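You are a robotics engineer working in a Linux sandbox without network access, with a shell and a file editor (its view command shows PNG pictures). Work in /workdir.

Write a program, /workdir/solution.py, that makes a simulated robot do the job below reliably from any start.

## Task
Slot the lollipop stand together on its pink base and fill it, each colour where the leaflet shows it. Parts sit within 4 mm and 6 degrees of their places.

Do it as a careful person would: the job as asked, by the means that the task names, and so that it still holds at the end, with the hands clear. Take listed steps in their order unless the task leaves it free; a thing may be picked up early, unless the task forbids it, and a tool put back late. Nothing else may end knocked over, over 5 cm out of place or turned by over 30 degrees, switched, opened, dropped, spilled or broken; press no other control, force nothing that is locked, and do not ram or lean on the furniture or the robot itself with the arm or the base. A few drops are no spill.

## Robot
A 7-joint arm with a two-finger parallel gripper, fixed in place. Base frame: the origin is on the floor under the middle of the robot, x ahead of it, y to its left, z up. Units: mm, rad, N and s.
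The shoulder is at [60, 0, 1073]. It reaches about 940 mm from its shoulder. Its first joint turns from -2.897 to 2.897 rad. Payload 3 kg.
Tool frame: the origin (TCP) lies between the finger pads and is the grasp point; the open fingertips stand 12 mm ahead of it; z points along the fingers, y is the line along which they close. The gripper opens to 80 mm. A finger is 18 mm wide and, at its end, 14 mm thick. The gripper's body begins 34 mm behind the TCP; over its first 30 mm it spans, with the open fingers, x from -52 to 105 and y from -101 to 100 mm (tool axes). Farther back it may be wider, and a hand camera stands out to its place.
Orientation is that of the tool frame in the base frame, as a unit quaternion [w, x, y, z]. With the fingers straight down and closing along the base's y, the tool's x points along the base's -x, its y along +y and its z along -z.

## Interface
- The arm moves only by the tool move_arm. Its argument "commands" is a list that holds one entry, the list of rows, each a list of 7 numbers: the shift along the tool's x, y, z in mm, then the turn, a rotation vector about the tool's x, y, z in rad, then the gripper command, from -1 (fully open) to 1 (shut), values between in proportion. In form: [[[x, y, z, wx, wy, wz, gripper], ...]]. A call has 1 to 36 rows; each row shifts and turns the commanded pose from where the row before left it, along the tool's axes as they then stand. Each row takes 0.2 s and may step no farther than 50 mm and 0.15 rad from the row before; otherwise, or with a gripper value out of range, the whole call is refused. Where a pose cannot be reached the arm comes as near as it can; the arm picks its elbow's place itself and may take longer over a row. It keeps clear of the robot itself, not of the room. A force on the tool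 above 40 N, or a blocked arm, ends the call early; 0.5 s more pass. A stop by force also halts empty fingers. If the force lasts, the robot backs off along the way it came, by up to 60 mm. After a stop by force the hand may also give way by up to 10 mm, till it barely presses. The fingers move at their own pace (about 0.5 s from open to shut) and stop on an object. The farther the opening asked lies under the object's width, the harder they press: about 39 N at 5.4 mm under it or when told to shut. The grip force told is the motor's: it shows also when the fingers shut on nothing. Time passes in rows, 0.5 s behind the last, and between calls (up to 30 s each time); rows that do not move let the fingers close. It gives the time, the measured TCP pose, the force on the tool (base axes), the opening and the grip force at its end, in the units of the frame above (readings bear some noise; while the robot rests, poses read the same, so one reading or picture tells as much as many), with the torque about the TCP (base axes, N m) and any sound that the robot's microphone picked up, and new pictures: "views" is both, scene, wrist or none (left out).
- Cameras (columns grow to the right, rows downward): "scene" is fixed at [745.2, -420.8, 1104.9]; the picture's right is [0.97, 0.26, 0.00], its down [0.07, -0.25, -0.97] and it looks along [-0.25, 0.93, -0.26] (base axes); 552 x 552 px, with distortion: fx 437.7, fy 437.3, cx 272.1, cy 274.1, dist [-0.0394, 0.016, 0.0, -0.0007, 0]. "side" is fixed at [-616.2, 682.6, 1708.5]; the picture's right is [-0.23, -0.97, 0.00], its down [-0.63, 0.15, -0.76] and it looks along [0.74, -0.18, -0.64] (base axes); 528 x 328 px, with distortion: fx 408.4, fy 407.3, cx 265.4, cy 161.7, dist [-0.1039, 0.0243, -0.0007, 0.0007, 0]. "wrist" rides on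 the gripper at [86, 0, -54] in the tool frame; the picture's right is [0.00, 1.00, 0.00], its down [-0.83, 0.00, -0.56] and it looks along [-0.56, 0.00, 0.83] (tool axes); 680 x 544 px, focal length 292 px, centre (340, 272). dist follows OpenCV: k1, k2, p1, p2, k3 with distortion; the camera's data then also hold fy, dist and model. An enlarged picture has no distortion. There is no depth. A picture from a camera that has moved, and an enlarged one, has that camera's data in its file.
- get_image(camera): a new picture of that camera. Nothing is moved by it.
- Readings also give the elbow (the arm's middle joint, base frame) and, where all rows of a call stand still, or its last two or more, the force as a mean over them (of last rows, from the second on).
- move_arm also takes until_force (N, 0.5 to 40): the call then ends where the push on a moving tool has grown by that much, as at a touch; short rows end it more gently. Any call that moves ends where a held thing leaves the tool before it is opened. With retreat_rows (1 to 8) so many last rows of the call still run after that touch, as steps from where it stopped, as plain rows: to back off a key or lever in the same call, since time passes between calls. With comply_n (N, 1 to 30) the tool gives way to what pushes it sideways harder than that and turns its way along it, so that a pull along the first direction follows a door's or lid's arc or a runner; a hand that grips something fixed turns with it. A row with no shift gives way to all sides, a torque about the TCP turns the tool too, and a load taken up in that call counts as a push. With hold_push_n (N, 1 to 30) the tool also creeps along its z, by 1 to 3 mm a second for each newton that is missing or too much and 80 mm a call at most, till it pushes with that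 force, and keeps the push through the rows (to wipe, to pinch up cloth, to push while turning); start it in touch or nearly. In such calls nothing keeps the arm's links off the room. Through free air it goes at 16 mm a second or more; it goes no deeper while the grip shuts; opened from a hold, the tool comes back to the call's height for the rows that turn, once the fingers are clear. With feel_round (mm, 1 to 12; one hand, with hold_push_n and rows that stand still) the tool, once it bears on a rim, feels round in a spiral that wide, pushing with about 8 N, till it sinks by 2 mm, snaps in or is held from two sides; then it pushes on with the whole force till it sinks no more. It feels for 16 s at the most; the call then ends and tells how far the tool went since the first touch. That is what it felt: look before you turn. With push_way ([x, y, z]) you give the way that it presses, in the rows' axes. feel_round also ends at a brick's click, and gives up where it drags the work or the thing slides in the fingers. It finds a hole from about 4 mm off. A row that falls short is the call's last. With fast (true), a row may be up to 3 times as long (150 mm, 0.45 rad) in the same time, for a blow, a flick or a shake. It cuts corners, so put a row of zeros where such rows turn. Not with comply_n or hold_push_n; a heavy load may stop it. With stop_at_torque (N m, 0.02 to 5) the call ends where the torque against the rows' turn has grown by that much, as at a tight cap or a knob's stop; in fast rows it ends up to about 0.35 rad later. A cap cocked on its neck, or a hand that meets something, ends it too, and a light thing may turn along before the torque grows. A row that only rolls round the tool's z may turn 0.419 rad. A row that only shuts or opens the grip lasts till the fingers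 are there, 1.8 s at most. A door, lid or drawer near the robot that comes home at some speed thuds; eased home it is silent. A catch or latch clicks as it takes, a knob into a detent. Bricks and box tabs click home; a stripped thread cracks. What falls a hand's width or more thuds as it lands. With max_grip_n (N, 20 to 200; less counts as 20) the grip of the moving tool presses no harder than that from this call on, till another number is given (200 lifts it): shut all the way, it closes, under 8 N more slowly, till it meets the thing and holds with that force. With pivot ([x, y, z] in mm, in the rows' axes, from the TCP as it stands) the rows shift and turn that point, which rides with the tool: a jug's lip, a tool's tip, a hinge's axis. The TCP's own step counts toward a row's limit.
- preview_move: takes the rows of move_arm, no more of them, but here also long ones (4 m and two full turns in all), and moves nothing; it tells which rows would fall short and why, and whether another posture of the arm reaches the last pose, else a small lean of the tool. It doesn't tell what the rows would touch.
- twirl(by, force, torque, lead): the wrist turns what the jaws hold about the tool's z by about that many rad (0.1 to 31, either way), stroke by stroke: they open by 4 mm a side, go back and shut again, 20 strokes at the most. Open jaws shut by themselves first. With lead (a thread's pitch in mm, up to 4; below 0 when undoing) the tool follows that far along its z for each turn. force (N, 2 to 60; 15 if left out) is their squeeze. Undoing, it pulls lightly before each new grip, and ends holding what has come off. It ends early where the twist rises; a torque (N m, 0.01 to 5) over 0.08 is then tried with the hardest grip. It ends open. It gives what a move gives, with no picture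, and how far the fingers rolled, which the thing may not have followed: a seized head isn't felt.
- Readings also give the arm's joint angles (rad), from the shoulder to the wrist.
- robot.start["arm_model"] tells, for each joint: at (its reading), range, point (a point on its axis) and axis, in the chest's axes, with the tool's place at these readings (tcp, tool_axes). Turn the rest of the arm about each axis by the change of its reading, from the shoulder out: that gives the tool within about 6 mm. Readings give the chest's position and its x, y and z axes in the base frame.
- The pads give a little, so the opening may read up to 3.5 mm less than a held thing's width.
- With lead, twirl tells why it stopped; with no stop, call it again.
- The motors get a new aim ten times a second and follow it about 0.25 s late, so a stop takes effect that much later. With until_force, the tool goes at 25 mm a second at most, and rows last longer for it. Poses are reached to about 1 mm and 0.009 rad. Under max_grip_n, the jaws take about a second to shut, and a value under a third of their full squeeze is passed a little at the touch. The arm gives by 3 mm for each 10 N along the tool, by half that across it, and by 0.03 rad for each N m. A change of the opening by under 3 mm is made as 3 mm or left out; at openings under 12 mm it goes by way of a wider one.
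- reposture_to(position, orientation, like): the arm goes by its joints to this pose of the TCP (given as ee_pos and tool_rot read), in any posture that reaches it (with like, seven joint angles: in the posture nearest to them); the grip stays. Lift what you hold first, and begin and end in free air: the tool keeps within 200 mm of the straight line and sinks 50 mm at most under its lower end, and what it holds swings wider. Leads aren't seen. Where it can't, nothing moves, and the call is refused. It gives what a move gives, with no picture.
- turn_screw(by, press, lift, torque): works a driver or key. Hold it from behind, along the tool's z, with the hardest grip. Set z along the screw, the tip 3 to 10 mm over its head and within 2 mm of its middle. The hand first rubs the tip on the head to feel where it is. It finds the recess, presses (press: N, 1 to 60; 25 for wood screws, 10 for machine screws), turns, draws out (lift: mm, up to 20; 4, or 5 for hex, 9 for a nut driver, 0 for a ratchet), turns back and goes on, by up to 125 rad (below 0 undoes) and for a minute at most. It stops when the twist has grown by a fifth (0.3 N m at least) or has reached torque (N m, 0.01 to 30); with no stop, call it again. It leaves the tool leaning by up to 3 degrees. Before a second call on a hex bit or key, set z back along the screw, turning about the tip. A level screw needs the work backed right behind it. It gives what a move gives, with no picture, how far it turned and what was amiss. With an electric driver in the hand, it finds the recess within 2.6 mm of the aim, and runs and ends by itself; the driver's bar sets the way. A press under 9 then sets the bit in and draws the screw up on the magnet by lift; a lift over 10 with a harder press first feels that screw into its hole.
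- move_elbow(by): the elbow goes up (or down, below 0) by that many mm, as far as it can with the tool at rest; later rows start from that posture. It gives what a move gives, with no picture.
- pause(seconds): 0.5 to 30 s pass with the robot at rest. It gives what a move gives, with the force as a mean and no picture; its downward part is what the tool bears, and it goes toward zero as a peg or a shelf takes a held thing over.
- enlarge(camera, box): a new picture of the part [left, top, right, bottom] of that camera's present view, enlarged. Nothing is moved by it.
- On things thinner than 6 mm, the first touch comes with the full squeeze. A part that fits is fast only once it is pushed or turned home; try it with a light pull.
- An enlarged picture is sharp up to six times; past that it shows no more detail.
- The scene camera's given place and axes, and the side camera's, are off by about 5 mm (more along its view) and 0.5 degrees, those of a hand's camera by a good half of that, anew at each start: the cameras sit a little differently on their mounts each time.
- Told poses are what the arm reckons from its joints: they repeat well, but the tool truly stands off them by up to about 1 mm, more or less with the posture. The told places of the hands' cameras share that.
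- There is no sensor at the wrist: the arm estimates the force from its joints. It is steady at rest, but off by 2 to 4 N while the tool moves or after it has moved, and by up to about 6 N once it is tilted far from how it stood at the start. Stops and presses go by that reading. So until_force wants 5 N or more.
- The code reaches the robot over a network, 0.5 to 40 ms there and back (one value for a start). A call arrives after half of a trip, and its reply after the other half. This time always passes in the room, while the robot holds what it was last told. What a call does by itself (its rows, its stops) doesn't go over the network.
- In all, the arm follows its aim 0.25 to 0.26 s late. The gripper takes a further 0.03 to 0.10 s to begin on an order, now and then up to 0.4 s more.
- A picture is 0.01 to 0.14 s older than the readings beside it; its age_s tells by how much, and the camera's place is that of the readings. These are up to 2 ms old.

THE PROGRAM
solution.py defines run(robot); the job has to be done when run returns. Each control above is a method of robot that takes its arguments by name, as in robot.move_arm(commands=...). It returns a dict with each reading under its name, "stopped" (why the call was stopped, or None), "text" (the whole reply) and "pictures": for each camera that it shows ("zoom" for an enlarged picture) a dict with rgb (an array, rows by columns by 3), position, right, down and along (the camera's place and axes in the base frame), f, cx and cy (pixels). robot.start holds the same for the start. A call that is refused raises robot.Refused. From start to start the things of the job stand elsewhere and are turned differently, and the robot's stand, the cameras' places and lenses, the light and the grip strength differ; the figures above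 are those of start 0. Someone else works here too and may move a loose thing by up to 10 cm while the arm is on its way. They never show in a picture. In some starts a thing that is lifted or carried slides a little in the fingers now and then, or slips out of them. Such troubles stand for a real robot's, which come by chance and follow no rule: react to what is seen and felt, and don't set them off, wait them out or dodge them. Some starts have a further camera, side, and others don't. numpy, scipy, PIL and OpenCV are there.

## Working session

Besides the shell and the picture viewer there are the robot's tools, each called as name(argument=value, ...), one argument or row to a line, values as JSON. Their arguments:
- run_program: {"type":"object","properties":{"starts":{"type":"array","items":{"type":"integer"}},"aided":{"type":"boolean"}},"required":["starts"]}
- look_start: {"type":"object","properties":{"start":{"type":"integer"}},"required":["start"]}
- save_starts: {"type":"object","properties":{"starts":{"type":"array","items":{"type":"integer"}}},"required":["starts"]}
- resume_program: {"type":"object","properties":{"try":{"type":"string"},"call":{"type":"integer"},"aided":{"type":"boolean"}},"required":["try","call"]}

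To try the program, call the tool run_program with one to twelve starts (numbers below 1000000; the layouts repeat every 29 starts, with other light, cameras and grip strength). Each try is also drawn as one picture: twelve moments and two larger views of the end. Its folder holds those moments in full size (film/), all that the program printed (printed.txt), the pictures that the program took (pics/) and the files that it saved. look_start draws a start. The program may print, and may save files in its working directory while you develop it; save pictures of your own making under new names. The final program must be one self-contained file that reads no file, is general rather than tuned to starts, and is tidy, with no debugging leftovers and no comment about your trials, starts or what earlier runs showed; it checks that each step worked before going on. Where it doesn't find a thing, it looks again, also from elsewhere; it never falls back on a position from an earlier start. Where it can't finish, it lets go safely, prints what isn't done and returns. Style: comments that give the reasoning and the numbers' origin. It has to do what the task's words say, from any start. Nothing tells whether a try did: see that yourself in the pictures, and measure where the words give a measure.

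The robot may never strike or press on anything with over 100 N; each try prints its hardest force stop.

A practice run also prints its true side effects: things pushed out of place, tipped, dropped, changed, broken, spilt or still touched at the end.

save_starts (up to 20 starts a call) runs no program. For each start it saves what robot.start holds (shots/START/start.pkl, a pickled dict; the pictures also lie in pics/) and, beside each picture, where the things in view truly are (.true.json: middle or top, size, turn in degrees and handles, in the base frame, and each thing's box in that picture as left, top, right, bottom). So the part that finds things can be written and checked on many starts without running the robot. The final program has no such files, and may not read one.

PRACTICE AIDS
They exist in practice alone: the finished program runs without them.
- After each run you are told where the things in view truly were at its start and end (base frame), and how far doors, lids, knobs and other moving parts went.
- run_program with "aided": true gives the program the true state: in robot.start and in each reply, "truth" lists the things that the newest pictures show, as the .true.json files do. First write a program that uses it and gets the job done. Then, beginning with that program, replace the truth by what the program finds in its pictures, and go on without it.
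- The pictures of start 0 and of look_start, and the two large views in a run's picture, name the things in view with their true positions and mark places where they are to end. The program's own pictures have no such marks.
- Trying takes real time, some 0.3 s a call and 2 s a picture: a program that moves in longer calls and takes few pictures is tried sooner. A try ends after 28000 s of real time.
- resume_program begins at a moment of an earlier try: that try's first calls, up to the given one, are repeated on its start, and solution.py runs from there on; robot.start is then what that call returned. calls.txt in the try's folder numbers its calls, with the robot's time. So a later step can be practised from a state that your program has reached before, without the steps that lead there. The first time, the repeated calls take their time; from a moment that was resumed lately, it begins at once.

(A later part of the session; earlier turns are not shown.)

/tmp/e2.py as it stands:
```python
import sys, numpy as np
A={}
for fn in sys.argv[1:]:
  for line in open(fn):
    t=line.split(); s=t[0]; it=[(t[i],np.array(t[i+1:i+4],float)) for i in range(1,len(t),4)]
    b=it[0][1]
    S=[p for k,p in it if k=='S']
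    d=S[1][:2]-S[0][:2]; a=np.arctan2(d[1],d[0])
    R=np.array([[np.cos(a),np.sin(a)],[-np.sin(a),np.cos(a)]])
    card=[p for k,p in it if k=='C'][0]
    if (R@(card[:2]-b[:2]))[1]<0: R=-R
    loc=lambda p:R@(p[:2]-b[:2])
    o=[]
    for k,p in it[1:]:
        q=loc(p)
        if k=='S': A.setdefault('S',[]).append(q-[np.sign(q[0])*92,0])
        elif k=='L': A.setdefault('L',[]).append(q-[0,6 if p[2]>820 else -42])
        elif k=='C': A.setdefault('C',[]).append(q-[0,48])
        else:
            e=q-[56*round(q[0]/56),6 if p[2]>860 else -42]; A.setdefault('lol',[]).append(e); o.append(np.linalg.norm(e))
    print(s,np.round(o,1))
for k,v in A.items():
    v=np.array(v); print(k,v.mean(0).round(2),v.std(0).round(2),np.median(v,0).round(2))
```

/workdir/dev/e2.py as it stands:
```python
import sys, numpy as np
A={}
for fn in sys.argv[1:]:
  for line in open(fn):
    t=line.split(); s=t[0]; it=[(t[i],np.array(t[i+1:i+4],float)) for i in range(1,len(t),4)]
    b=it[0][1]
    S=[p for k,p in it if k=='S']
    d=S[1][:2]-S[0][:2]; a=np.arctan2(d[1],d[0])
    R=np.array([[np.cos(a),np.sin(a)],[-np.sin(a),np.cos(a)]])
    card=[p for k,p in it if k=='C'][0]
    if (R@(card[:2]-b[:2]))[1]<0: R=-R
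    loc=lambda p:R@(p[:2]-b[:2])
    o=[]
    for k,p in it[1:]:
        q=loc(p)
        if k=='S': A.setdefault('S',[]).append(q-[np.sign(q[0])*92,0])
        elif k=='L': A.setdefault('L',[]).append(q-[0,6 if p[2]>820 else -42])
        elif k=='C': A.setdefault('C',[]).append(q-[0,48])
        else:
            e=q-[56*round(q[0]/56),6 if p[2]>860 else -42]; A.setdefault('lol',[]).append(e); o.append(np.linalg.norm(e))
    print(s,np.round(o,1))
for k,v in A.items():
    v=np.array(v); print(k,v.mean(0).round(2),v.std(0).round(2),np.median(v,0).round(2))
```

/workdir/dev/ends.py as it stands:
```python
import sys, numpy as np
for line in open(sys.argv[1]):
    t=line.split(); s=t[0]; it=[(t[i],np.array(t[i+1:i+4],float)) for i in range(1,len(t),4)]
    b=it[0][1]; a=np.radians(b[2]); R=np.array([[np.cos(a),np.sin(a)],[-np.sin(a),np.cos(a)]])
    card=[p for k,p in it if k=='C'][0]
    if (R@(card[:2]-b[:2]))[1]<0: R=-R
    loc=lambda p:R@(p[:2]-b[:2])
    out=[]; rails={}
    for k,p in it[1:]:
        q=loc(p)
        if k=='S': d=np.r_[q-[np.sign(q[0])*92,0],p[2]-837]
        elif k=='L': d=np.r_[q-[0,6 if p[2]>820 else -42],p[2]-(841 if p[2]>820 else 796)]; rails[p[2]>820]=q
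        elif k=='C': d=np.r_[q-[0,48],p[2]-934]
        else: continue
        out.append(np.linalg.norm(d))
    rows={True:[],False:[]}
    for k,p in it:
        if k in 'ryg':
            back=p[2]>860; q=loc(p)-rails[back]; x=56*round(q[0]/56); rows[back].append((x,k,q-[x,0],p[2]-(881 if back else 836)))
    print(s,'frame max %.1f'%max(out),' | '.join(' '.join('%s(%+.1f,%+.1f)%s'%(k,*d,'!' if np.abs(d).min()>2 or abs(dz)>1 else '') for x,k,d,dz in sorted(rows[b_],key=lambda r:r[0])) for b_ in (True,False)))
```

run_program(
  starts=[5056,5057,5058,5059,5060,5061,5062,5063,5064,5065],
)

```text
start 5056: the program ran to its end; ended at 832 s after 572 calls; force stops 0; side effects: none; picture: runs/069_start5056/film.png
truly, at the start (base frame, mm): stand base middle [452.0, 605.0, 752.0], turned 46.0 degrees; stepped side middle [122.0, 717.0, 833.0], turned -48.0 degrees; stepped side middle [208.0, 686.0, 833.0], turned 132.0 degrees; drilled rail middle [-12.0, 645.0, 751.0], turned 148.0 degrees; drilled rail middle [279.0, 384.0, 751.0], turned -13.0 degrees; header card middle [116.0, 657.0, 792.0], turned -48.0 degrees; red lollipop middle [601.0, 108.0, 748.0], turned 117.0 degrees; yellow lollipop middle [457.0, 371.0, 748.0], turned -71.0 degrees; green lollipop middle [635.0, 324.0, 748.0], turned -179.0 degrees; green lollipop middle [459.0, 412.0, 748.0], turned -42.0 degrees; red lollipop middle [744.0, 221.0, 748.0], turned -175.0 degrees; yellow lollipop middle [410.0, 199.0, 748.0], turned -100.0 degrees; drilled block middle [537.0, 273.0, 754.0], turned -51.0 degrees
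truly, at the end (base frame, mm): stand base middle [452.0, 605.0, 752.0], turned 46.0 degrees; stepped side middle [387.0, 540.0, 837.0], turned 136.0 degrees; stepped side middle [516.0, 671.0, 837.0], turned 136.0 degrees; drilled rail middle [447.0, 610.0, 841.0], turned -134.0 degrees; drilled rail middle [481.0, 577.0, 796.0], turned -134.0 degrees; header card middle [417.0, 639.0, 934.0], turned -134.0 degrees; red lollipop middle [449.0, 608.0, 881.0], turned -139.0 degrees; yellow lollipop middle [484.0, 575.0, 836.0], turned -134.0 degrees; green lollipop middle [410.0, 568.0, 881.0], turned -162.0 degrees; green lollipop middle [523.0, 615.0, 836.0], turned -131.0 degrees; red lollipop middle [445.0, 535.0, 836.0], turned -158.0 degrees; yellow lollipop middle [489.0, 648.0, 881.0], turned -176.0 degrees; leaflet middle [791.0, 434.0, 873.0], turned -52.0 degrees; drilled block middle [537.0, 273.0, 754.0], turned -51.0 degrees
Trying again: the side has slid in the fingers

start 5057: the program ran to its end; ended at 885 s after 570 calls; force stops 0; side effects: none; picture: runs/069_start5057/film.png
truly, at the start (base frame, mm): stand base middle [452.0, 467.0, 752.0], turned -45.0 degrees; stepped side middle [210.0, 729.0, 833.0], turned -15.0 degrees; stepped side middle [298.0, 751.0, 833.0], turned 165.0 degrees; drilled rail middle [70.0, 654.0, 751.0], turned 147.0 degrees; drilled rail middle [304.0, 406.0, 751.0], turned -45.0 degrees; header card middle [237.0, 676.0, 792.0], turned -15.0 degrees; red lollipop middle [572.0, 110.0, 748.0], turned 150.0 degrees; yellow lollipop middle [397.0, 202.0, 745.0], turned 147.0 degrees; green lollipop middle [516.0, 611.0, 748.0], turned 152.0 degrees; green lollipop middle [756.0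, 192.0, 748.0], turned 74.0 degrees; red lollipop middle [716.0, 326.0, 748.0], turned -136.0 degrees; yellow lollipop middle [638.0, 422.0, 748.0], turned 81.0 degrees; panel holder middle [248.0, 719.0, 753.0], turned -15.0 degrees
truly, at the end (base frame, mm): stand base middle [452.0, 467.0, 752.0], turned -45.0 degrees; stepped side middle [388.0, 532.0, 837.0], turned 45.0 degrees; stepped side middle [518.0, 402.0, 837.0], turned 45.0 degrees; drilled rail middle [457.0, 472.0, 841.0], turned 135.0 degrees; drilled rail middle [424.0, 438.0, 796.0], turned -45.0 degrees; header card middle [487.0, 502.0, 934.0], turned -45.0 degrees; red lollipop middle [382.0, 476.0, 836.0], turned 109.0 degrees; yellow lollipop middle [495.0, 431.0, 881.0], turned 173.0 degrees; green lollipop middle [415.0, 510.0, 881.0], turned 111.0 degrees; green lollipop middle [461.0, 396.0, 836.0], turned 179.0 degrees; red lollipop middle [455.0, 470.0, 881.0], turned 146.0 degrees; yellow lollipop middle [421.0, 436.0, 836.0], turned 101.0 degrees; drilled block middle [608.0, 255.0, 754.0], turned -45.0 degrees

start 5058: the program ran to its end; ended at 862 s after 583 calls; force stops 0; side effects: none; picture: runs/069_start5058/film.png
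truly, at the start (base frame, mm): stand base middle [561.0, 348.0, 752.0], turned -44.0 degrees; stepped side middle [346.0, 618.0, 833.0], turned -18.0 degrees; stepped side middle [435.0, 635.0, 833.0], turned 162.0 degrees; drilled rail middle [302.0, 446.0, 751.0], turned -64.0 degrees; drilled rail middle [593.0, 69.0, 751.0], turned 137.0 degrees; header card middle [370.0, 564.0, 792.0], turned -18.0 degrees; red lollipop middle [730.0, 229.0, 748.0], turned -152.0 degrees; yellow lollipop middle [850.0, -6.0, 748.0], turned -69.0 degrees; green lollipop middle [612.0, 150.0, 748.0], turned 12.0 degrees; green lollipop middle [807.0, 239.0, 748.0], turned 40.0 degrees; red lollipop middle [517.0, 194.0, 748.0], turned 64.0 degrees; yellow lollipop middle [900.0, 134.0, 748.0], turned -64.0 degrees
truly, at the end (base frame, mm): stand base middle [561.0, 348.0, 752.0], turned -44.0 degrees; stepped side middle [495.0, 412.0, 837.0], turned 46.0 degrees; stepped side middle [628.0, 284.0, 837.0], turned 46.0 degrees; drilled rail middle [532.0, 318.0, 796.0], turned 136.0 degrees; drilled rail middle [566.0, 353.0, 841.0], turned -44.0 degrees; header card middle [594.0, 383.0, 934.0], turned 136.0 degrees; red lollipop middle [564.0, 351.0, 881.0], turned 106.0 degrees; yellow lollipop middle [603.0, 312.0, 881.0], turned 147.0 degrees; green lollipop middle [571.0, 277.0, 836.0], turned -84.0 degrees; green lollipop middle [523.0, 390.0, 881.0], turned 139.0 degrees; red lollipop middle [490.0, 355.0, 836.0], turned 134.0 degrees; yellow lollipop middle [530.0, 316.0, 836.0], turned 153.0 degrees; drilled block middle [704.0, 139.0, 754.0], turned -43.0 degrees
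Trying again: the green lollipop is not where it was
Trying again: the green lollipop had to be pushed into the open

start 5059: the program ran to its end; ended at 653 s after 460 calls; force stops 0; side effects: none; picture: runs/069_start5059/film.png
truly, at the start (base frame, mm): stand base middle [357.0, 498.0, 752.0], turned 32.0 degrees; stepped side middle [169.0, 735.0, 833.0], turned -19.0 degrees; stepped side middle [259.0, 750.0, 833.0], turned 161.0 degrees; drilled rail middle [98.0, 617.0, 751.0], turned 135.0 degrees; drilled rail middle [217.0, 359.0, 751.0], turned 120.0 degrees; header card middle [192.0, 680.0, 792.0], turned -19.0 degrees; red lollipop middle [689.0, 177.0, 748.0], turned 116.0 degrees; yellow lollipop middle [594.0, 476.0, 748.0], turned -126.0 degrees; green lollipop middle [715.0, 338.0, 748.0], turned 55.0 degrees; green lollipop middle [416.0, 258.0, 748.0], turned 36.0 degrees; red lollipop middle [571.0, 374.0, 748.0], turned -154.0 degrees; yellow lollipop middle [432.0, 173.0, 748.0], turned -105.0 degrees
truly, at the end (base frame, mm): stand base middle [357.0, 498.0, 752.0], turned 32.0 degrees; stepped side middle [279.0, 450.0, 837.0], turned 123.0 degrees; stepped side middle [435.0, 548.0, 837.0], turned 122.0 degrees; drilled rail middle [354.0, 505.0, 841.0], turned 32.0 degrees; drilled rail middle [380.0, 464.0, 796.0], turned 33.0 degrees; header card middle [331.0, 540.0, 934.0], turned -148.0 degrees; red lollipop middle [334.0, 433.0, 836.0], turned -161.0 degrees; yellow lollipop middle [402.0, 531.0, 881.0], turned -141.0 degrees; green lollipop middle [308.0, 472.0, 881.0], turned 180.0 degrees; green lollipop middle [429.0, 491.0, 836.0], turned -157.0 degrees; red lollipop middle [355.0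, 502.0, 881.0], turned -178.0 degrees; yellow lollipop middle [381.0, 461.0, 836.0], turned 171.0 degrees; drilled block middle [537.0, 255.0, 754.0], turned -45.0 degrees

start 5060: the program ran to its end; ended at 1183 s after 738 calls; force stops 0; side effects: none; picture: runs/069_start5060/film.png
truly, at the start (base frame, mm): stand base middle [482.0, 357.0, 752.0], turned -41.0 degrees; stepped side middle [266.0, 599.0, 833.0], turned -58.0 degrees; stepped side middle [346.0, 555.0, 833.0], turned 122.0 degrees; drilled rail middle [204.0, 459.0, 751.0], turned 142.0 degrees; drilled rail middle [364.0, 220.0, 751.0], turned -53.0 degrees; header card middle [250.0, 542.0, 792.0], turned -58.0 degrees; red lollipop middle [810.0, 112.0, 748.0], turned 101.0 degrees; yellow lollipop middle [681.0, 302.0, 748.0], turned -30.0 degrees; green lollipop middle [535.0, 53.0, 748.0], turned 176.0 degrees; green lollipop middle [610.0, 57.0, 748.0], turned -140.0 degrees; red lollipop middle [757.0, 212.0, 748.0], turned 133.0 degrees; yellow lollipop middle [494.0, 147.0, 748.0], turned -42.0 degrees; panel holder middle [288.0, 566.0, 753.0], turned -58.0 degrees; drilled block middle [643.0, 149.0, 754.0], turned -45.0 degrees
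truly, at the end (base frame, mm): stand base middle [482.0, 357.0, 752.0], turned -41.0 degrees; stepped side middle [413.0, 417.0, 837.0], turned 49.0 degrees; stepped side middle [552.0, 297.0, 837.0], turned 49.0 degrees; drilled rail middle [456.0, 326.0, 796.0], turned -41.0 degrees; drilled rail middle [487.0, 362.0, 841.0], turned 139.0 degrees; header card middle [514.0, 394.0, 934.0], turned 139.0 degrees; red lollipop middle [412.0, 360.0, 836.0], turned 83.0 degrees; yellow lollipop middle [454.0, 323.0, 836.0], turned 127.0 degrees; green lollipop middle [497.0, 287.0, 836.0], turned 171.0 degrees; green lollipop middle [442.0, 396.0, 881.0], turned 103.0 degrees; red lollipop middle [485.0, 360.0, 881.0], turned 142.0 degrees; yellow lollipop middle [527.0, 323.0, 881.0], turned 124.0 degrees; drilled block middle [643.0, 149.0, 754.0], turned -45.0 degrees
Trying again: the arm was stopped on its way

start 5061: the program ran to its end; ended at 911 s after 597 calls; force stops 0; side effects: none; picture: runs/069_start5061/film.png
truly, at the start (base frame, mm): stand base middle [551.0, 403.0, 752.0], turned -47.0 degrees; stepped side middle [372.0, 684.0, 833.0], turned -38.0 degrees; stepped side middle [462.0, 669.0, 833.0], turned 142.0 degrees; drilled rail middle [249.0, 564.0, 751.0], turned -38.0 degrees; drilled rail middle [406.0, 328.0, 751.0], turned -43.0 degrees; header card middle [376.0, 625.0, 792.0], turned -38.0 degrees; red lollipop middle [624.0, 481.0, 748.0], turned 75.0 degrees; yellow lollipop middle [553.0, 195.0, 748.0], turned -143.0 degrees; green lollipop middle [901.0, 223.0, 748.0], turned 12.0 degrees; green lollipop middle [633.0, 135.0, 748.0], turned -56.0 degrees; red lollipop middle [791.0, 346.0,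 748.0], turned 84.0 degrees; yellow lollipop middle [704.0, 78.0, 748.0], turned 88.0 degrees; drilled block middle [714.0, 219.0, 754.0], turned -45.0 degrees
truly, at the end (base frame, mm): stand base middle [551.0, 403.0, 752.0], turned -47.0 degrees; stepped side middle [489.0, 470.0, 837.0], turned 43.0 degrees; stepped side middle [615.0, 336.0, 837.0], turned 43.0 degrees; drilled rail middle [557.0, 407.0, 841.0], turned 133.0 degrees; drilled rail middle [522.0, 375.0, 796.0], turned 133.0 degrees; header card middle [587.0, 436.0, 934.0], turned 133.0 degrees; red lollipop middle [555.0, 405.0, 881.0], turned 142.0 degrees; yellow lollipop middle [594.0, 363.0, 881.0], turned 156.0 degrees; green lollipop middle [516.0, 446.0, 881.0], turned 59.0 degrees; green lollipop middle [558.0, 331.0, 836.0], turned 139.0 degrees; red lollipop middle [480.0, 414.0, 836.0], turned 91.0 degrees; yellow lollipop middle [520.0, 372.0, 836.0], turned 115.0 degrees; drilled block middle [714.0, 219.0, 754.0], turned -45.0 degrees

start 5062: the program ran to its end; ended at 862 s after 588 calls; force stops 0; side effects: none; picture: runs/069_start5062/film.png
truly, at the start (base frame, mm): stand base middle [436.0, 566.0, 752.0], turned 44.0 degrees; stepped side middle [204.0, 715.0, 833.0], turned -11.0 degrees; stepped side middle [291.0, 742.0, 833.0], turned 169.0 degrees; drilled rail middle [86.0, 620.0, 751.0], turned -49.0 degrees; drilled rail middle [306.0, 355.0, 751.0], turned -44.0 degrees; header card middle [235.0, 664.0, 792.0], turned -11.0 degrees; red lollipop middle [540.0, 401.0, 748.0], turned -58.0 degrees; yellow lollipop middle [650.0, 184.0, 748.0], turned 145.0 degrees; green lollipop middle [445.0, 283.0, 748.0], turned -137.0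 degrees; green lollipop middle [435.0, 220.0, 748.0], turned -122.0 degrees; red lollipop middle [551.0, 142.0, 748.0], turned 174.0 degrees; yellow lollipop middle [719.0, 190.0, 748.0], turned 90.0 degrees; drilled block middle [573.0, 290.0, 754.0], turned -45.0 degrees; leaflet middle [810.0, 382.0, 873.0], turned -46.0 degrees; panel holder middle [243.0, 707.0, 753.0], turned -11.0 degrees
truly, at the end (base frame, mm): stand base middle [436.0, 566.0, 752.0], turned 44.0 degrees; stepped side middle [369.0, 503.0, 837.0], turned 134.0 degrees; stepped side middle [502.0, 630.0, 837.0], turned 134.0 degrees; drilled rail middle [431.0, 571.0, 841.0], turned -136.0 degrees; drilled rail middle [464.0, 537.0, 796.0], turned -136.0 degrees; header card middle [403.0, 601.0, 934.0], turned -137.0 degrees; red lollipop middle [434.0, 569.0, 881.0], turned -101.0 degrees; yellow lollipop middle [474.0, 608.0, 881.0], turned -44.0 degrees; green lollipop middle [394.0, 531.0, 881.0], turned -166.0 degrees; green lollipop middle [507.0, 573.0, 836.0], turned -166.0 degrees; red lollipop middle [426.0, 496.0, 836.0], turned -176.0 degrees; yellow lollipop middle [466.0, 534.0, 836.0], turned -141.0 degrees; drilled block middle [573.0, 290.0, 754.0], turned -45.0 degrees; leaflet middle [810.0, 382.0, 873.0], turned -46.0 degrees
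Trying again: the red lollipop had to be pushed into the open
Trying again: the red lollipop is not where it was
Trying again: the red lollipop has slipped out

start 5063: the program ran to its end; ended at 951 s after 631 calls; force stops 0; side effects: none; picture: runs/069_start5063/film.png
truly, at the start (base frame, mm): stand base middle [485.0, 461.0, 752.0], turned -43.0 degrees; stepped side middle [297.0, 739.0, 833.0], turned -69.0 degrees; stepped side middle [366.0, 680.0, 833.0], turned 111.0 degrees; drilled rail middle [153.0, 552.0, 751.0], turned -58.0 degrees; drilled rail middle [440.0, 277.0, 751.0], turned 133.0 degrees; header card middle [270.0, 686.0, 792.0], turned -69.0 degrees; red lollipop middle [601.0, 75.0, 748.0], turned 48.0 degrees; yellow lollipop middle [734.0, 288.0, 748.0], turned 118.0 degrees; green lollipop middle [571.0, 176.0, 748.0], turned -130.0 degrees; green lollipop middle [831.0, 211.0, 748.0], turned 10.0 degrees; red lollipop middle [760.0, 156.0, 748.0], turned 13.0 degrees; yellow lollipop middle [663.0, 360.0, 748.0], turned 89.0 degrees
truly, at the end (base frame, mm): stand base middle [485.0, 461.0, 752.0], turned -43.0 degrees; stepped side middle [418.0, 524.0, 837.0], turned 47.0 degrees; stepped side middle [553.0, 399.0, 837.0], turned 47.0 degrees; drilled rail middle [490.0, 466.0, 841.0], turned 137.0 degrees; drilled rail middle [458.0, 431.0, 796.0], turned -43.0 degrees; header card middle [519.0, 496.0, 934.0], turned -43.0 degrees; red lollipop middle [488.0, 464.0, 881.0], turned 97.0 degrees; yellow lollipop middle [529.0, 425.0, 881.0], turned -178.0 degrees; green lollipop middle [497.0, 390.0, 836.0], turned -132.0 degrees; green lollipop middle [448.0, 501.0, 881.0], turned 94.0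 degrees; red lollipop middle [414.0, 467.0, 836.0], turned 98.0 degrees; yellow lollipop middle [456.0, 428.0, 836.0], turned 93.0 degrees; drilled block middle [643.0, 219.0, 754.0], turned -45.0 degrees; leaflet middle [846.0, 474.0, 873.0], turned -52.0 degrees
Trying again: the green lollipop had to be pushed into the open
Trying again: the green lollipop has slipped out

start 5064: the program ran to its end; ended at 687 s after 484 calls; force stops 0; side effects: none; picture: runs/069_start5064/film.png
truly, at the start (base frame, mm): stand base middle [561.0, 358.0, 752.0], turned 90.0 degrees; stepped side middle [579.0, 665.0, 833.0], turned -89.0 degrees; stepped side middle [625.0, 586.0, 833.0], turned 91.0 degrees; drilled rail middle [424.0, 629.0, 751.0], turned 86.0 degrees; drilled rail middle [423.0, 389.0, 751.0], turned -87.0 degrees; header card middle [536.0, 623.0, 792.0], turned -89.0 degrees; red lollipop middle [724.0, -67.0, 748.0], turned 140.0 degrees; yellow lollipop middle [748.0, 201.0, 748.0], turned 30.0 degrees; green lollipop middle [430.0, 2.0, 748.0], turned 5.0 degrees; green lollipop middle [396.0, 224.0, 748.0], turned -33.0 degrees; red lollipop middle [468.0, 97.0, 748.0], turned -177.0 degrees; yellow lollipop middle [491.0, 209.0, 748.0], turned -64.0 degrees; drilled block middle [560.0, 100.0, 754.0], turned -90.0 degrees
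truly, at the end (base frame, mm): stand base middle [561.0, 358.0, 752.0], turned 90.0 degrees; stepped side middle [561.0, 450.0, 837.0], turned 0.0 degrees; stepped side middle [562.0, 266.0, 837.0], turned 0.0 degrees; drilled rail middle [568.0, 358.0, 841.0], turned 90.0 degrees; drilled rail middle [520.0, 358.0, 796.0], turned -90.0 degrees; header card middle [609.0, 359.0, 934.0], turned -90.0 degrees; red lollipop middle [565.0, 360.0, 881.0], turned 94.0 degrees; yellow lollipop middle [517.0, 358.0, 836.0], turned 86.0 degrees; green lollipop middle [564.0, 413.0, 881.0], turned 82.0 degrees; green lollipop middle [517.0, 301.0, 836.0], turned 145.0 degrees; red lollipop middle [516.0, 414.0, 836.0], turned 81.0 degrees; yellow lollipop middle [565.0, 303.0, 881.0], turned 112.0 degrees; drilled block middle [560.0, 100.0, 754.0], turned -90.0 degrees

start 5065: the program ran to its end; ended at 732 s after 516 calls; force stops 0; side effects: none; picture: runs/069_start5065/film.png
truly, at the start (base frame, mm): stand base middle [434.0, 452.0, 752.0], turned -47.0 degrees; stepped side middle [257.0, 745.0, 833.0], turned -62.0 degrees; stepped side middle [333.0, 695.0, 833.0], turned 118.0 degrees; drilled rail middle [180.0, 573.0, 751.0], turned 114.0 degrees; drilled rail middle [388.0, 316.0, 751.0], turned 137.0 degrees; header card middle [236.0, 689.0, 792.0], turned -62.0 degrees; red lollipop middle [519.0, 131.0, 748.0], turned 33.0 degrees; yellow lollipop middle [750.0, 110.0, 748.0], turned -45.0 degrees; green lollipop middle [326.0, 291.0, 748.0], turned -144.0 degrees; green lollipop middle [717.0, 375.0, 748.0], turned -74.0 degrees; red lollipop middle [518.0, 338.0, 749.0], turned 153.0 degrees; yellow lollipop middle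 [545.0, 188.0, 748.0], turned -156.0 degrees; drilled block middle [608.0, 255.0, 754.0], turned -45.0 degrees; panel holder middle [276.0, 710.0, 753.0], turned -62.0 degrees
truly, at the end (base frame, mm): stand base middle [434.0, 452.0, 752.0], turned -47.0 degrees; stepped side middle [372.0, 520.0, 837.0], turned 43.0 degrees; stepped side middle [498.0, 385.0, 837.0], turned 43.0 degrees; drilled rail middle [440.0, 457.0, 841.0], turned 133.0 degrees; drilled rail middle [405.0, 424.0, 796.0], turned -47.0 degrees; header card middle [470.0, 485.0, 934.0], turned -47.0 degrees; red lollipop middle [438.0, 454.0, 881.0], turned 138.0 degrees; yellow lollipop middle [476.0, 413.0, 881.0], turned 151.0 degrees; green lollipop middle [400.0, 495.0, 881.0], turned 88.0 degrees; green lollipop middle [441.0, 383.0, 836.0], turned 152.0 degrees; red lollipop middle [364.0, 463.0, 836.0], turned -72.0 degrees; yellow lollipop middle [403.0, 421.0, 836.0], turned 137.0 degrees; drilled block middle [609.0, 253.0, 754.0], turned -45.0 degrees; leaflet middle [807.0, 549.0, 873.0], turned -38.0 degrees
```

```bash
cd /workdir && cat > ends/069.txt <<'E'
5056 B 452 605 46 S 387 540 837 S 516 671 837 L 447 610 841 L 481 577 796 C 417 639 934 r 449 608 881 y 484 575 836 g 410 568 881 g 523 615 836 r 445 535 836 y 489 648 881
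5057 B 452 467 -45 S 388 532 837 S 518 402 837 L 457 472 841 L 424 438 796 C 487 502 934 r 382 476 836 y 495 431 881 g 415 510 881 g 461 396 836 r 455 470 881 y 421 436 836
5058 B 561 348 -44 S 495 412 837 S 628 284 837 L 532 318 796 L 566 353 841 C 594 383 934 r 564 351 881 y 603 312 881 g 571 277 836 g 523 390 881 r 490 355 836 y 530 316 836
5059 B 357 498 32 S 279 450 837 S 435 548 837 L 354 505 841 L 380 464 796 C 331 540 934 r 334 433 836 y 402 531 881 g 308 472 881 g 429 491 836 r 355 502 881 y 381 461 836
5060 B 482 357 -41 S 413 417 837 S 552 297 837 L 456 326 796 L 487 362 841 C 514 394 934 r 412 360 836 y 454 323 836 g 497 287 836 g 442 396 881 r 485 360 881 y 527 323 881
5061 B 551 403 -47 S 489 470 837 S 615 336 837 L 557 407 841 L 522 375 796 C 587 436 934 r 555 405 881 y 594 363 881 g 516 446 881 g 558 331 836 r 480 414 836 y 520 372 836
5062 B 436 566 44 S 369 503 837 S 502 630 837 L 431 571 841 L 464 537 796 C 403 601 934 r 434 569 881 y 474 608 881 g 394 531 881 g 507 573 836 r 426 496 836 y 466 534 836
5063 B 485 461 -43 S 418 524 837 S 553 399 837 L 490 466 841 L 458 431 796 C 519 496 934 r 488 464 881 y 529 425 881 g 497 390 836 g 448 501 881 r 414 467 836 y 456 428 836
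5064 B 561 358 90 S 561 450 837 S 562 266 837 L 568 358 841 L 520 358 796 C 609 359 934 r 565 360 881 y 517 358 836 g 564 413 881 g 517 301 836 r 516 414 836 y 565 303 881
5065 B 434 452 -47 S 372 520 837 S 498 385 837 L 440 457 841 L 405 424 796 C 470 485 934 r 438 454 881 y 476 413 881 g 400 495 881 g 441 383 836 r 364 463 836 y 403 421 836
E
python3 dev/ends.py ends/069.txt; python3 dev/e2.py ends/069.txt; OMP_NUM_THREADS=1 python3 dev/tilts.py 069; for d in runs/069_*; do echo $d $(cat $d/printed.txt | tr '\n' ';'); done; grep -n -i -E "refus|stopp|block|short" runs/069_start5060/calls.txt | grep -v -i "as was asked" | cut -c1-220 | head
```

```text
5056 frame max 1.7 g(+0.1,-2.6) r(-0.0,-2.8) y(+0.5,-3.8) | r(+0.8,-3.3) y(+0.6,-3.5) g(+0.5,-3.8)
5057 frame max 1.8 g(-0.6,-2.8) r(-0.0,-2.8) y(-0.1,-2.1) | r(-0.6,-2.8) y(-0.7,-3.5) g(-0.1,-3.5)
5058 frame max 1.1 g(-0.6,-3.3) r(-0.0,-2.8) y(-0.9,-3.8) | r(+0.1,-2.6) y(-0.0,-2.8) g(+0.5,-2.4)
5059 frame max 1.9 g(-0.5,-3.6) r(-0.7,-3.1) y(-1.5,-3.4) | r(+0.6,-1.9) y(-0.7,-3.1) g(-0.1,-3.1)
5060 frame max 1.7 g(-0.3,-3.9) r(-0.2,-2.8) y(-0.2,-3.2) | r(+0.5,-3.2) y(+0.5,-3.6) g(+0.5,-2.5)
5061 frame max 1.8 g(-0.5,-3.4) r(+0.1,-2.8) y(+1.4,-2.9) | r(-1.2,-4.1) y(+0.8,-3.5) g(+0.7,-3.7)
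5062 frame max 1.7 g(+1.6,-3.1) r(+0.8,-3.5) y(+0.6,-3.3) | r(+0.2,-3.1) y(-0.6,-3.5) g(-0.1,-4.0)
5063 frame max 1.8 g(+1.4,-3.0) r(-0.1,-2.8) y(+0.5,-3.4) | r(-0.7,-3.7) y(+0.6,-3.6) g(+0.5,-3.4)
5064 frame max 1.0 g(+1.0,-4.0) r(-2.0,-3.0) y(-1.0,-3.0) | r(+0.0,-4.0) y(+0.0,-3.0) g(+1.0,-3.0)
5065 frame max 1.9 g(+0.9,-3.3) r(+0.8,-3.5) y(+0.7,-3.7) | r(-0.5,-3.4) y(+0.8,-3.5) g(-1.5,-1.6)
5056 [1.8 2.1 2.  1.8 2.4 2.3]
5057 [1.1 1.1 1.8 1.9 1.8 1.8]
5058 [1.8 2.9 2.3 2.1 2.2 2.6]
5059 [2.1 2.  2.1 2.6 1.6 2.2]
5060 [1.8 2.3 1.6 2.6 1.8 2.3]
5061 [2.1 3.3 2.2 2.5 2.3 2.3]
5062 [2.5 1.9 2.7 2.  1.8 1.9]
5063 [1.8 2.6 2.2 2.4 1.8 2.2]
5064 [2.8 2.  2.9 2.4 2.7 2.5]
5065 [2.1 2.2 2.  0.8 1.7 2.4]
S [0.3  0.66] [0.31 0.21] [0.14 0.71]
L [0.42 1.29] [0.44 0.38] [0.42 1.09]
C [0.13 0.73] [0.54 0.49] [0.17 0.81]
lol [ 0.48 -1.92] [0.8  0.46] [ 0.46 -1.93]
5056  yb(+0.5,-6.2) rb(+0.1,-5.3) gb(+0.1,-5.3) gf(-1.1,-5.5) yf(-0.5,-5.4) rf(-0.1,-4.4)
5057  gb(-1.0,-5.2) yb(+0.0,-6.1) rb(-0.3,-5.8) rf(-0.4,-5.7) gf(+1.3,-6.3) yf(-0.9,-6.0)
5058  yb(-1.1,-5.8) rb(+0.1,-5.4) gb(-1.7,-5.7) gf(+1.6,-6.0) yf(+0.9,-6.5) rf(-0.2,-6.0)
5059  yb(-1.6,-5.9) rb(+0.2,-5.8) gb(-1.3,-5.7) gf(-0.6,-5.8) yf(-0.5,-6.2) rf(+0.0,-2.5)
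5060  yb(-0.2,-6.0) rb(+0.6,-5.3) gb(+0.4,-6.4) gf(+0.5,-2.6) yf(+0.4,-6.2) rf(-0.4,-5.2)
5061  yb(+2.5,-5.6) rb(+0.1,-5.5) gb(-1.2,-6.6) gf(+1.6,-5.3) yf(+0.6,-6.4) rf(-2.1,-7.0)
5062  yb(-1.0,-6.0) rb(+0.3,-5.8) gb(+1.4,-5.2) gf(-1.2,-5.4) yf(-1.4,-5.7) rf(-1.1,-3.8)
5063  yb(+0.3,-6.4) rb(-0.9,-4.5) gb(+1.7,-7.4) gf(+1.1,-5.7) yf(+1.4,-6.9) rf(-1.2,-6.7)
5064  gb(+1.5,-5.2) rb(-2.3,-5.2) yb(-0.7,-5.6) rf(+0.1,-5.4) yf(-0.2,-5.4) gf(+2.0,-5.4)
5065  gb(+1.9,-5.9) rb(+0.7,-5.2) yb(+0.3,-6.1) rf(-0.5,-6.0) yf(+1.2,-5.7) gf(-1.3,-1.9)
runs/069_start5056 Trying again: the side has slid in the fingers;
runs/069_start5057
runs/069_start5058 Trying again: the green lollipop is not where it was;Trying again: the green lollipop had to be pushed into the open;
runs/069_start5059
runs/069_start5060 Trying again: the arm was stopped on its way;
runs/069_start5061
runs/069_start5062 Trying again: the red lollipop had to be pushed into the open;Trying again: the red lollipop is not where it was;Trying again: the red lollipop has slipped out;
runs/069_start5063 Trying again: the green lollipop had to be pushed into the open;Trying again: the green lollipop has slipped out;
runs/069_start5064
runs/069_start5065
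```

```bash
cd /workdir && head -5 runs/069_start5060/calls.txt; awk '{print $2,$3,$4}' runs/069_start5060/calls.txt | sed 's/[0-9.]//g' | sort | uniq -c | head; grep -n -B2 -A4 reposture runs/069_start5060/calls.txt | cut -c1-120 | head -70; sed -n 1,62p src/f_arm.py
```

```text
1 1.0 s move_arm
2 1.0 s get_image
3 2.6 s move_arm
4 3.7 s move_arm
5 3.7 s get_image
     64  s enlarge
    133  s get_image
    482  s move_arm
      2  s pause
     53  s reposture_to
5-5 3.7 s get_image
6-6 6.1 s move_arm
7:7 7.5 s reposture_to
8-8 9.1 s move_arm
9-9 9.1 s get_image
10-10 11.0 s move_arm
11-11 11.0 s get_image
--
13-13 13.0 s get_image
14-14 15.0 s move_arm
15:15 16.4 s reposture_to
16-16 16.4 s get_image
17-17 19.2 s move_arm
18-18 22.0 s move_arm
19-19 22.0 s get_image
--
22-22 26.7 s get_image
23-23 29.1 s move_arm
24:24 30.7 s reposture_to
25-25 33.0 s move_arm
26:26 34.5 s reposture_to
27-27 34.6 s get_image
28-28 67.3 s move_arm
29-29 69.8 s move_arm
30-30 72.3 s move_arm
31:31 73.6 s reposture_to
32-32 75.9 s move_arm
33-33 77.5 s move_arm
34-34 77.5 s get_image
35-35 79.1 s move_arm
--
39-39 86.1 s move_arm
40-40 88.5 s move_arm
41:41 89.8 s reposture_to
42-42 91.3 s move_arm
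43-43 91.3 s get_image
44-44 98.8 s move_arm
45-45 102.0 s move_arm
46-46 105.0 s move_arm
47:47 106.3 s reposture_to
48-48 108.0 s move_arm
49:49 109.6 s reposture_to
50-50 111.9 s move_arm
51-51 111.9 s get_image
52-52 114.3 s move_arm
53-53 114.3 s get_image
--
68-68 154.1 s move_arm
69-69 158.0 s move_arm
70:70 159.3 s reposture_to
71-71 161.9 s move_arm
72-72 164.3 s move_arm
73-73 164.3 s get_image
74-74 166.9 s move_arm
--
144-144 295.6 s move_arm
145-145 297.5 s move_arm
146:146 298.8 s reposture_to
147-147 300.1 s move_arm
148-148 300.1 s get_image
149-149 302.8 s move_arm
150-150 302.8 s get_image
--
158-158 314.4 s move_arm
159-159 316.7 s move_arm
160:160 318.1 s reposture_to
161-161 320.4 s move_arm
162-162 320.4 s get_image
163-163 320.5 s enlarge
164-164 321.5 s move_arm
# ---------------------------------------------------------------------------------------------------------------------
# Driving the robot
# ---------------------------------------------------------------------------------------------------------------------

class Arm:
    """The robot's controls in terms of poses. Rows add up on the commanded pose, so that is tracked here as aim."""

    def __init__(self, robot):
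        self.robot, self.kinematics, self.camera = robot, Kinematics(robot.start), Camera()
        self.aim = np.eye(4)
        self.read(robot.start)
        self.width = self.opening

    def read(self, reading):
        w, x, y, z = reading["tool_rot"]
        self.tool = shift(reading["ee_pos"]) @ turn(Rotation.from_quat([x, y, z, w]).as_rotvec())
        self.posture, self.opening = np.array(reading["joint angles"]), reading["opening"]
        self.stopped = reading["stopped"]
        distance, angle = apart(self.aim, self.tool)
        self.short = bool(self.stopped) or distance > 4 or angle > 0.03
        if self.short:
            self.aim = self.tool

    def pass_through(self, poses, **options):
        """One row for each pose, and a last one in which the arm comes to rest."""
        grip = float(np.clip(1 - self.width / 40, -1, 1))
        for batch in np.array_split(poses, 1 + (len(poses) - 1) // 35):
            steps = [inv(a) @ b for a, b in zip([self.aim, *batch], [*batch, batch[-1]])]
            rows = [[*step[:3, 3].tolist(), *turn_of(step).tolist(), grip] for step in steps]
            reading = self.robot.move_arm(commands=[rows], **options)
            self.aim = batch[-1]
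            self.read(reading)
            if self.short:
                break

    def move(self, goal, step=15, **options):
        """A straight move, in rows of step mm."""
        distance, angle = apart(self.aim, goal)
        count = max(1, int(np.ceil(max(distance / step, angle / 0.08))))
        change = inv(self.aim) @ goal
        self.pass_through([self.aim @ shift(share * change[:3, 3]) @ turn(share * turn_of(change))
                           for share in np.linspace(0, 1, count + 1)[1:]], **options)

    def swing_through(self, postures):
        """Takes the tool along the curve that it makes when all joints turn evenly, at 3/4 of a row's limits."""
        if np.any(np.greater(apart(self.aim, self.tool), (1.5, 0.014))):  # over the arm's own error: left by a stop
            self.aim = self.tool
        rows = []
        for first, last in zip([self.posture, *postures], postures):
            rough = self.kinematics.forward(np.linspace(first, last, 11))[0]
            pace = np.max([apart(a, b) for a, b in zip(rough, rough[1:])] / np.array([37, 0.11]))
            rows.extend(np.linspace(first, last, 2 + int(10 * pace))[1:])
        self.pass_through(self.kinematics.forward(rows)[0])

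    def reposture(self, posture, rise):
        """Rows leave the elbow to the arm, so it may have to be set, that much higher up. If refused, it stays."""
        goal, end = self.kinematics.forward(posture)[0][0], self.aim
        position = goal[:3, 3] + rise * Z
        x, y, z, w = Rotation.from_matrix(goal[:3, :3]).as_quat().tolist()
        if rise:
            self.move(shift(rise * Z) @ self.aim, step=30)
            posture = self.kinematics.bend_to(posture[None], position[None])[0]
```

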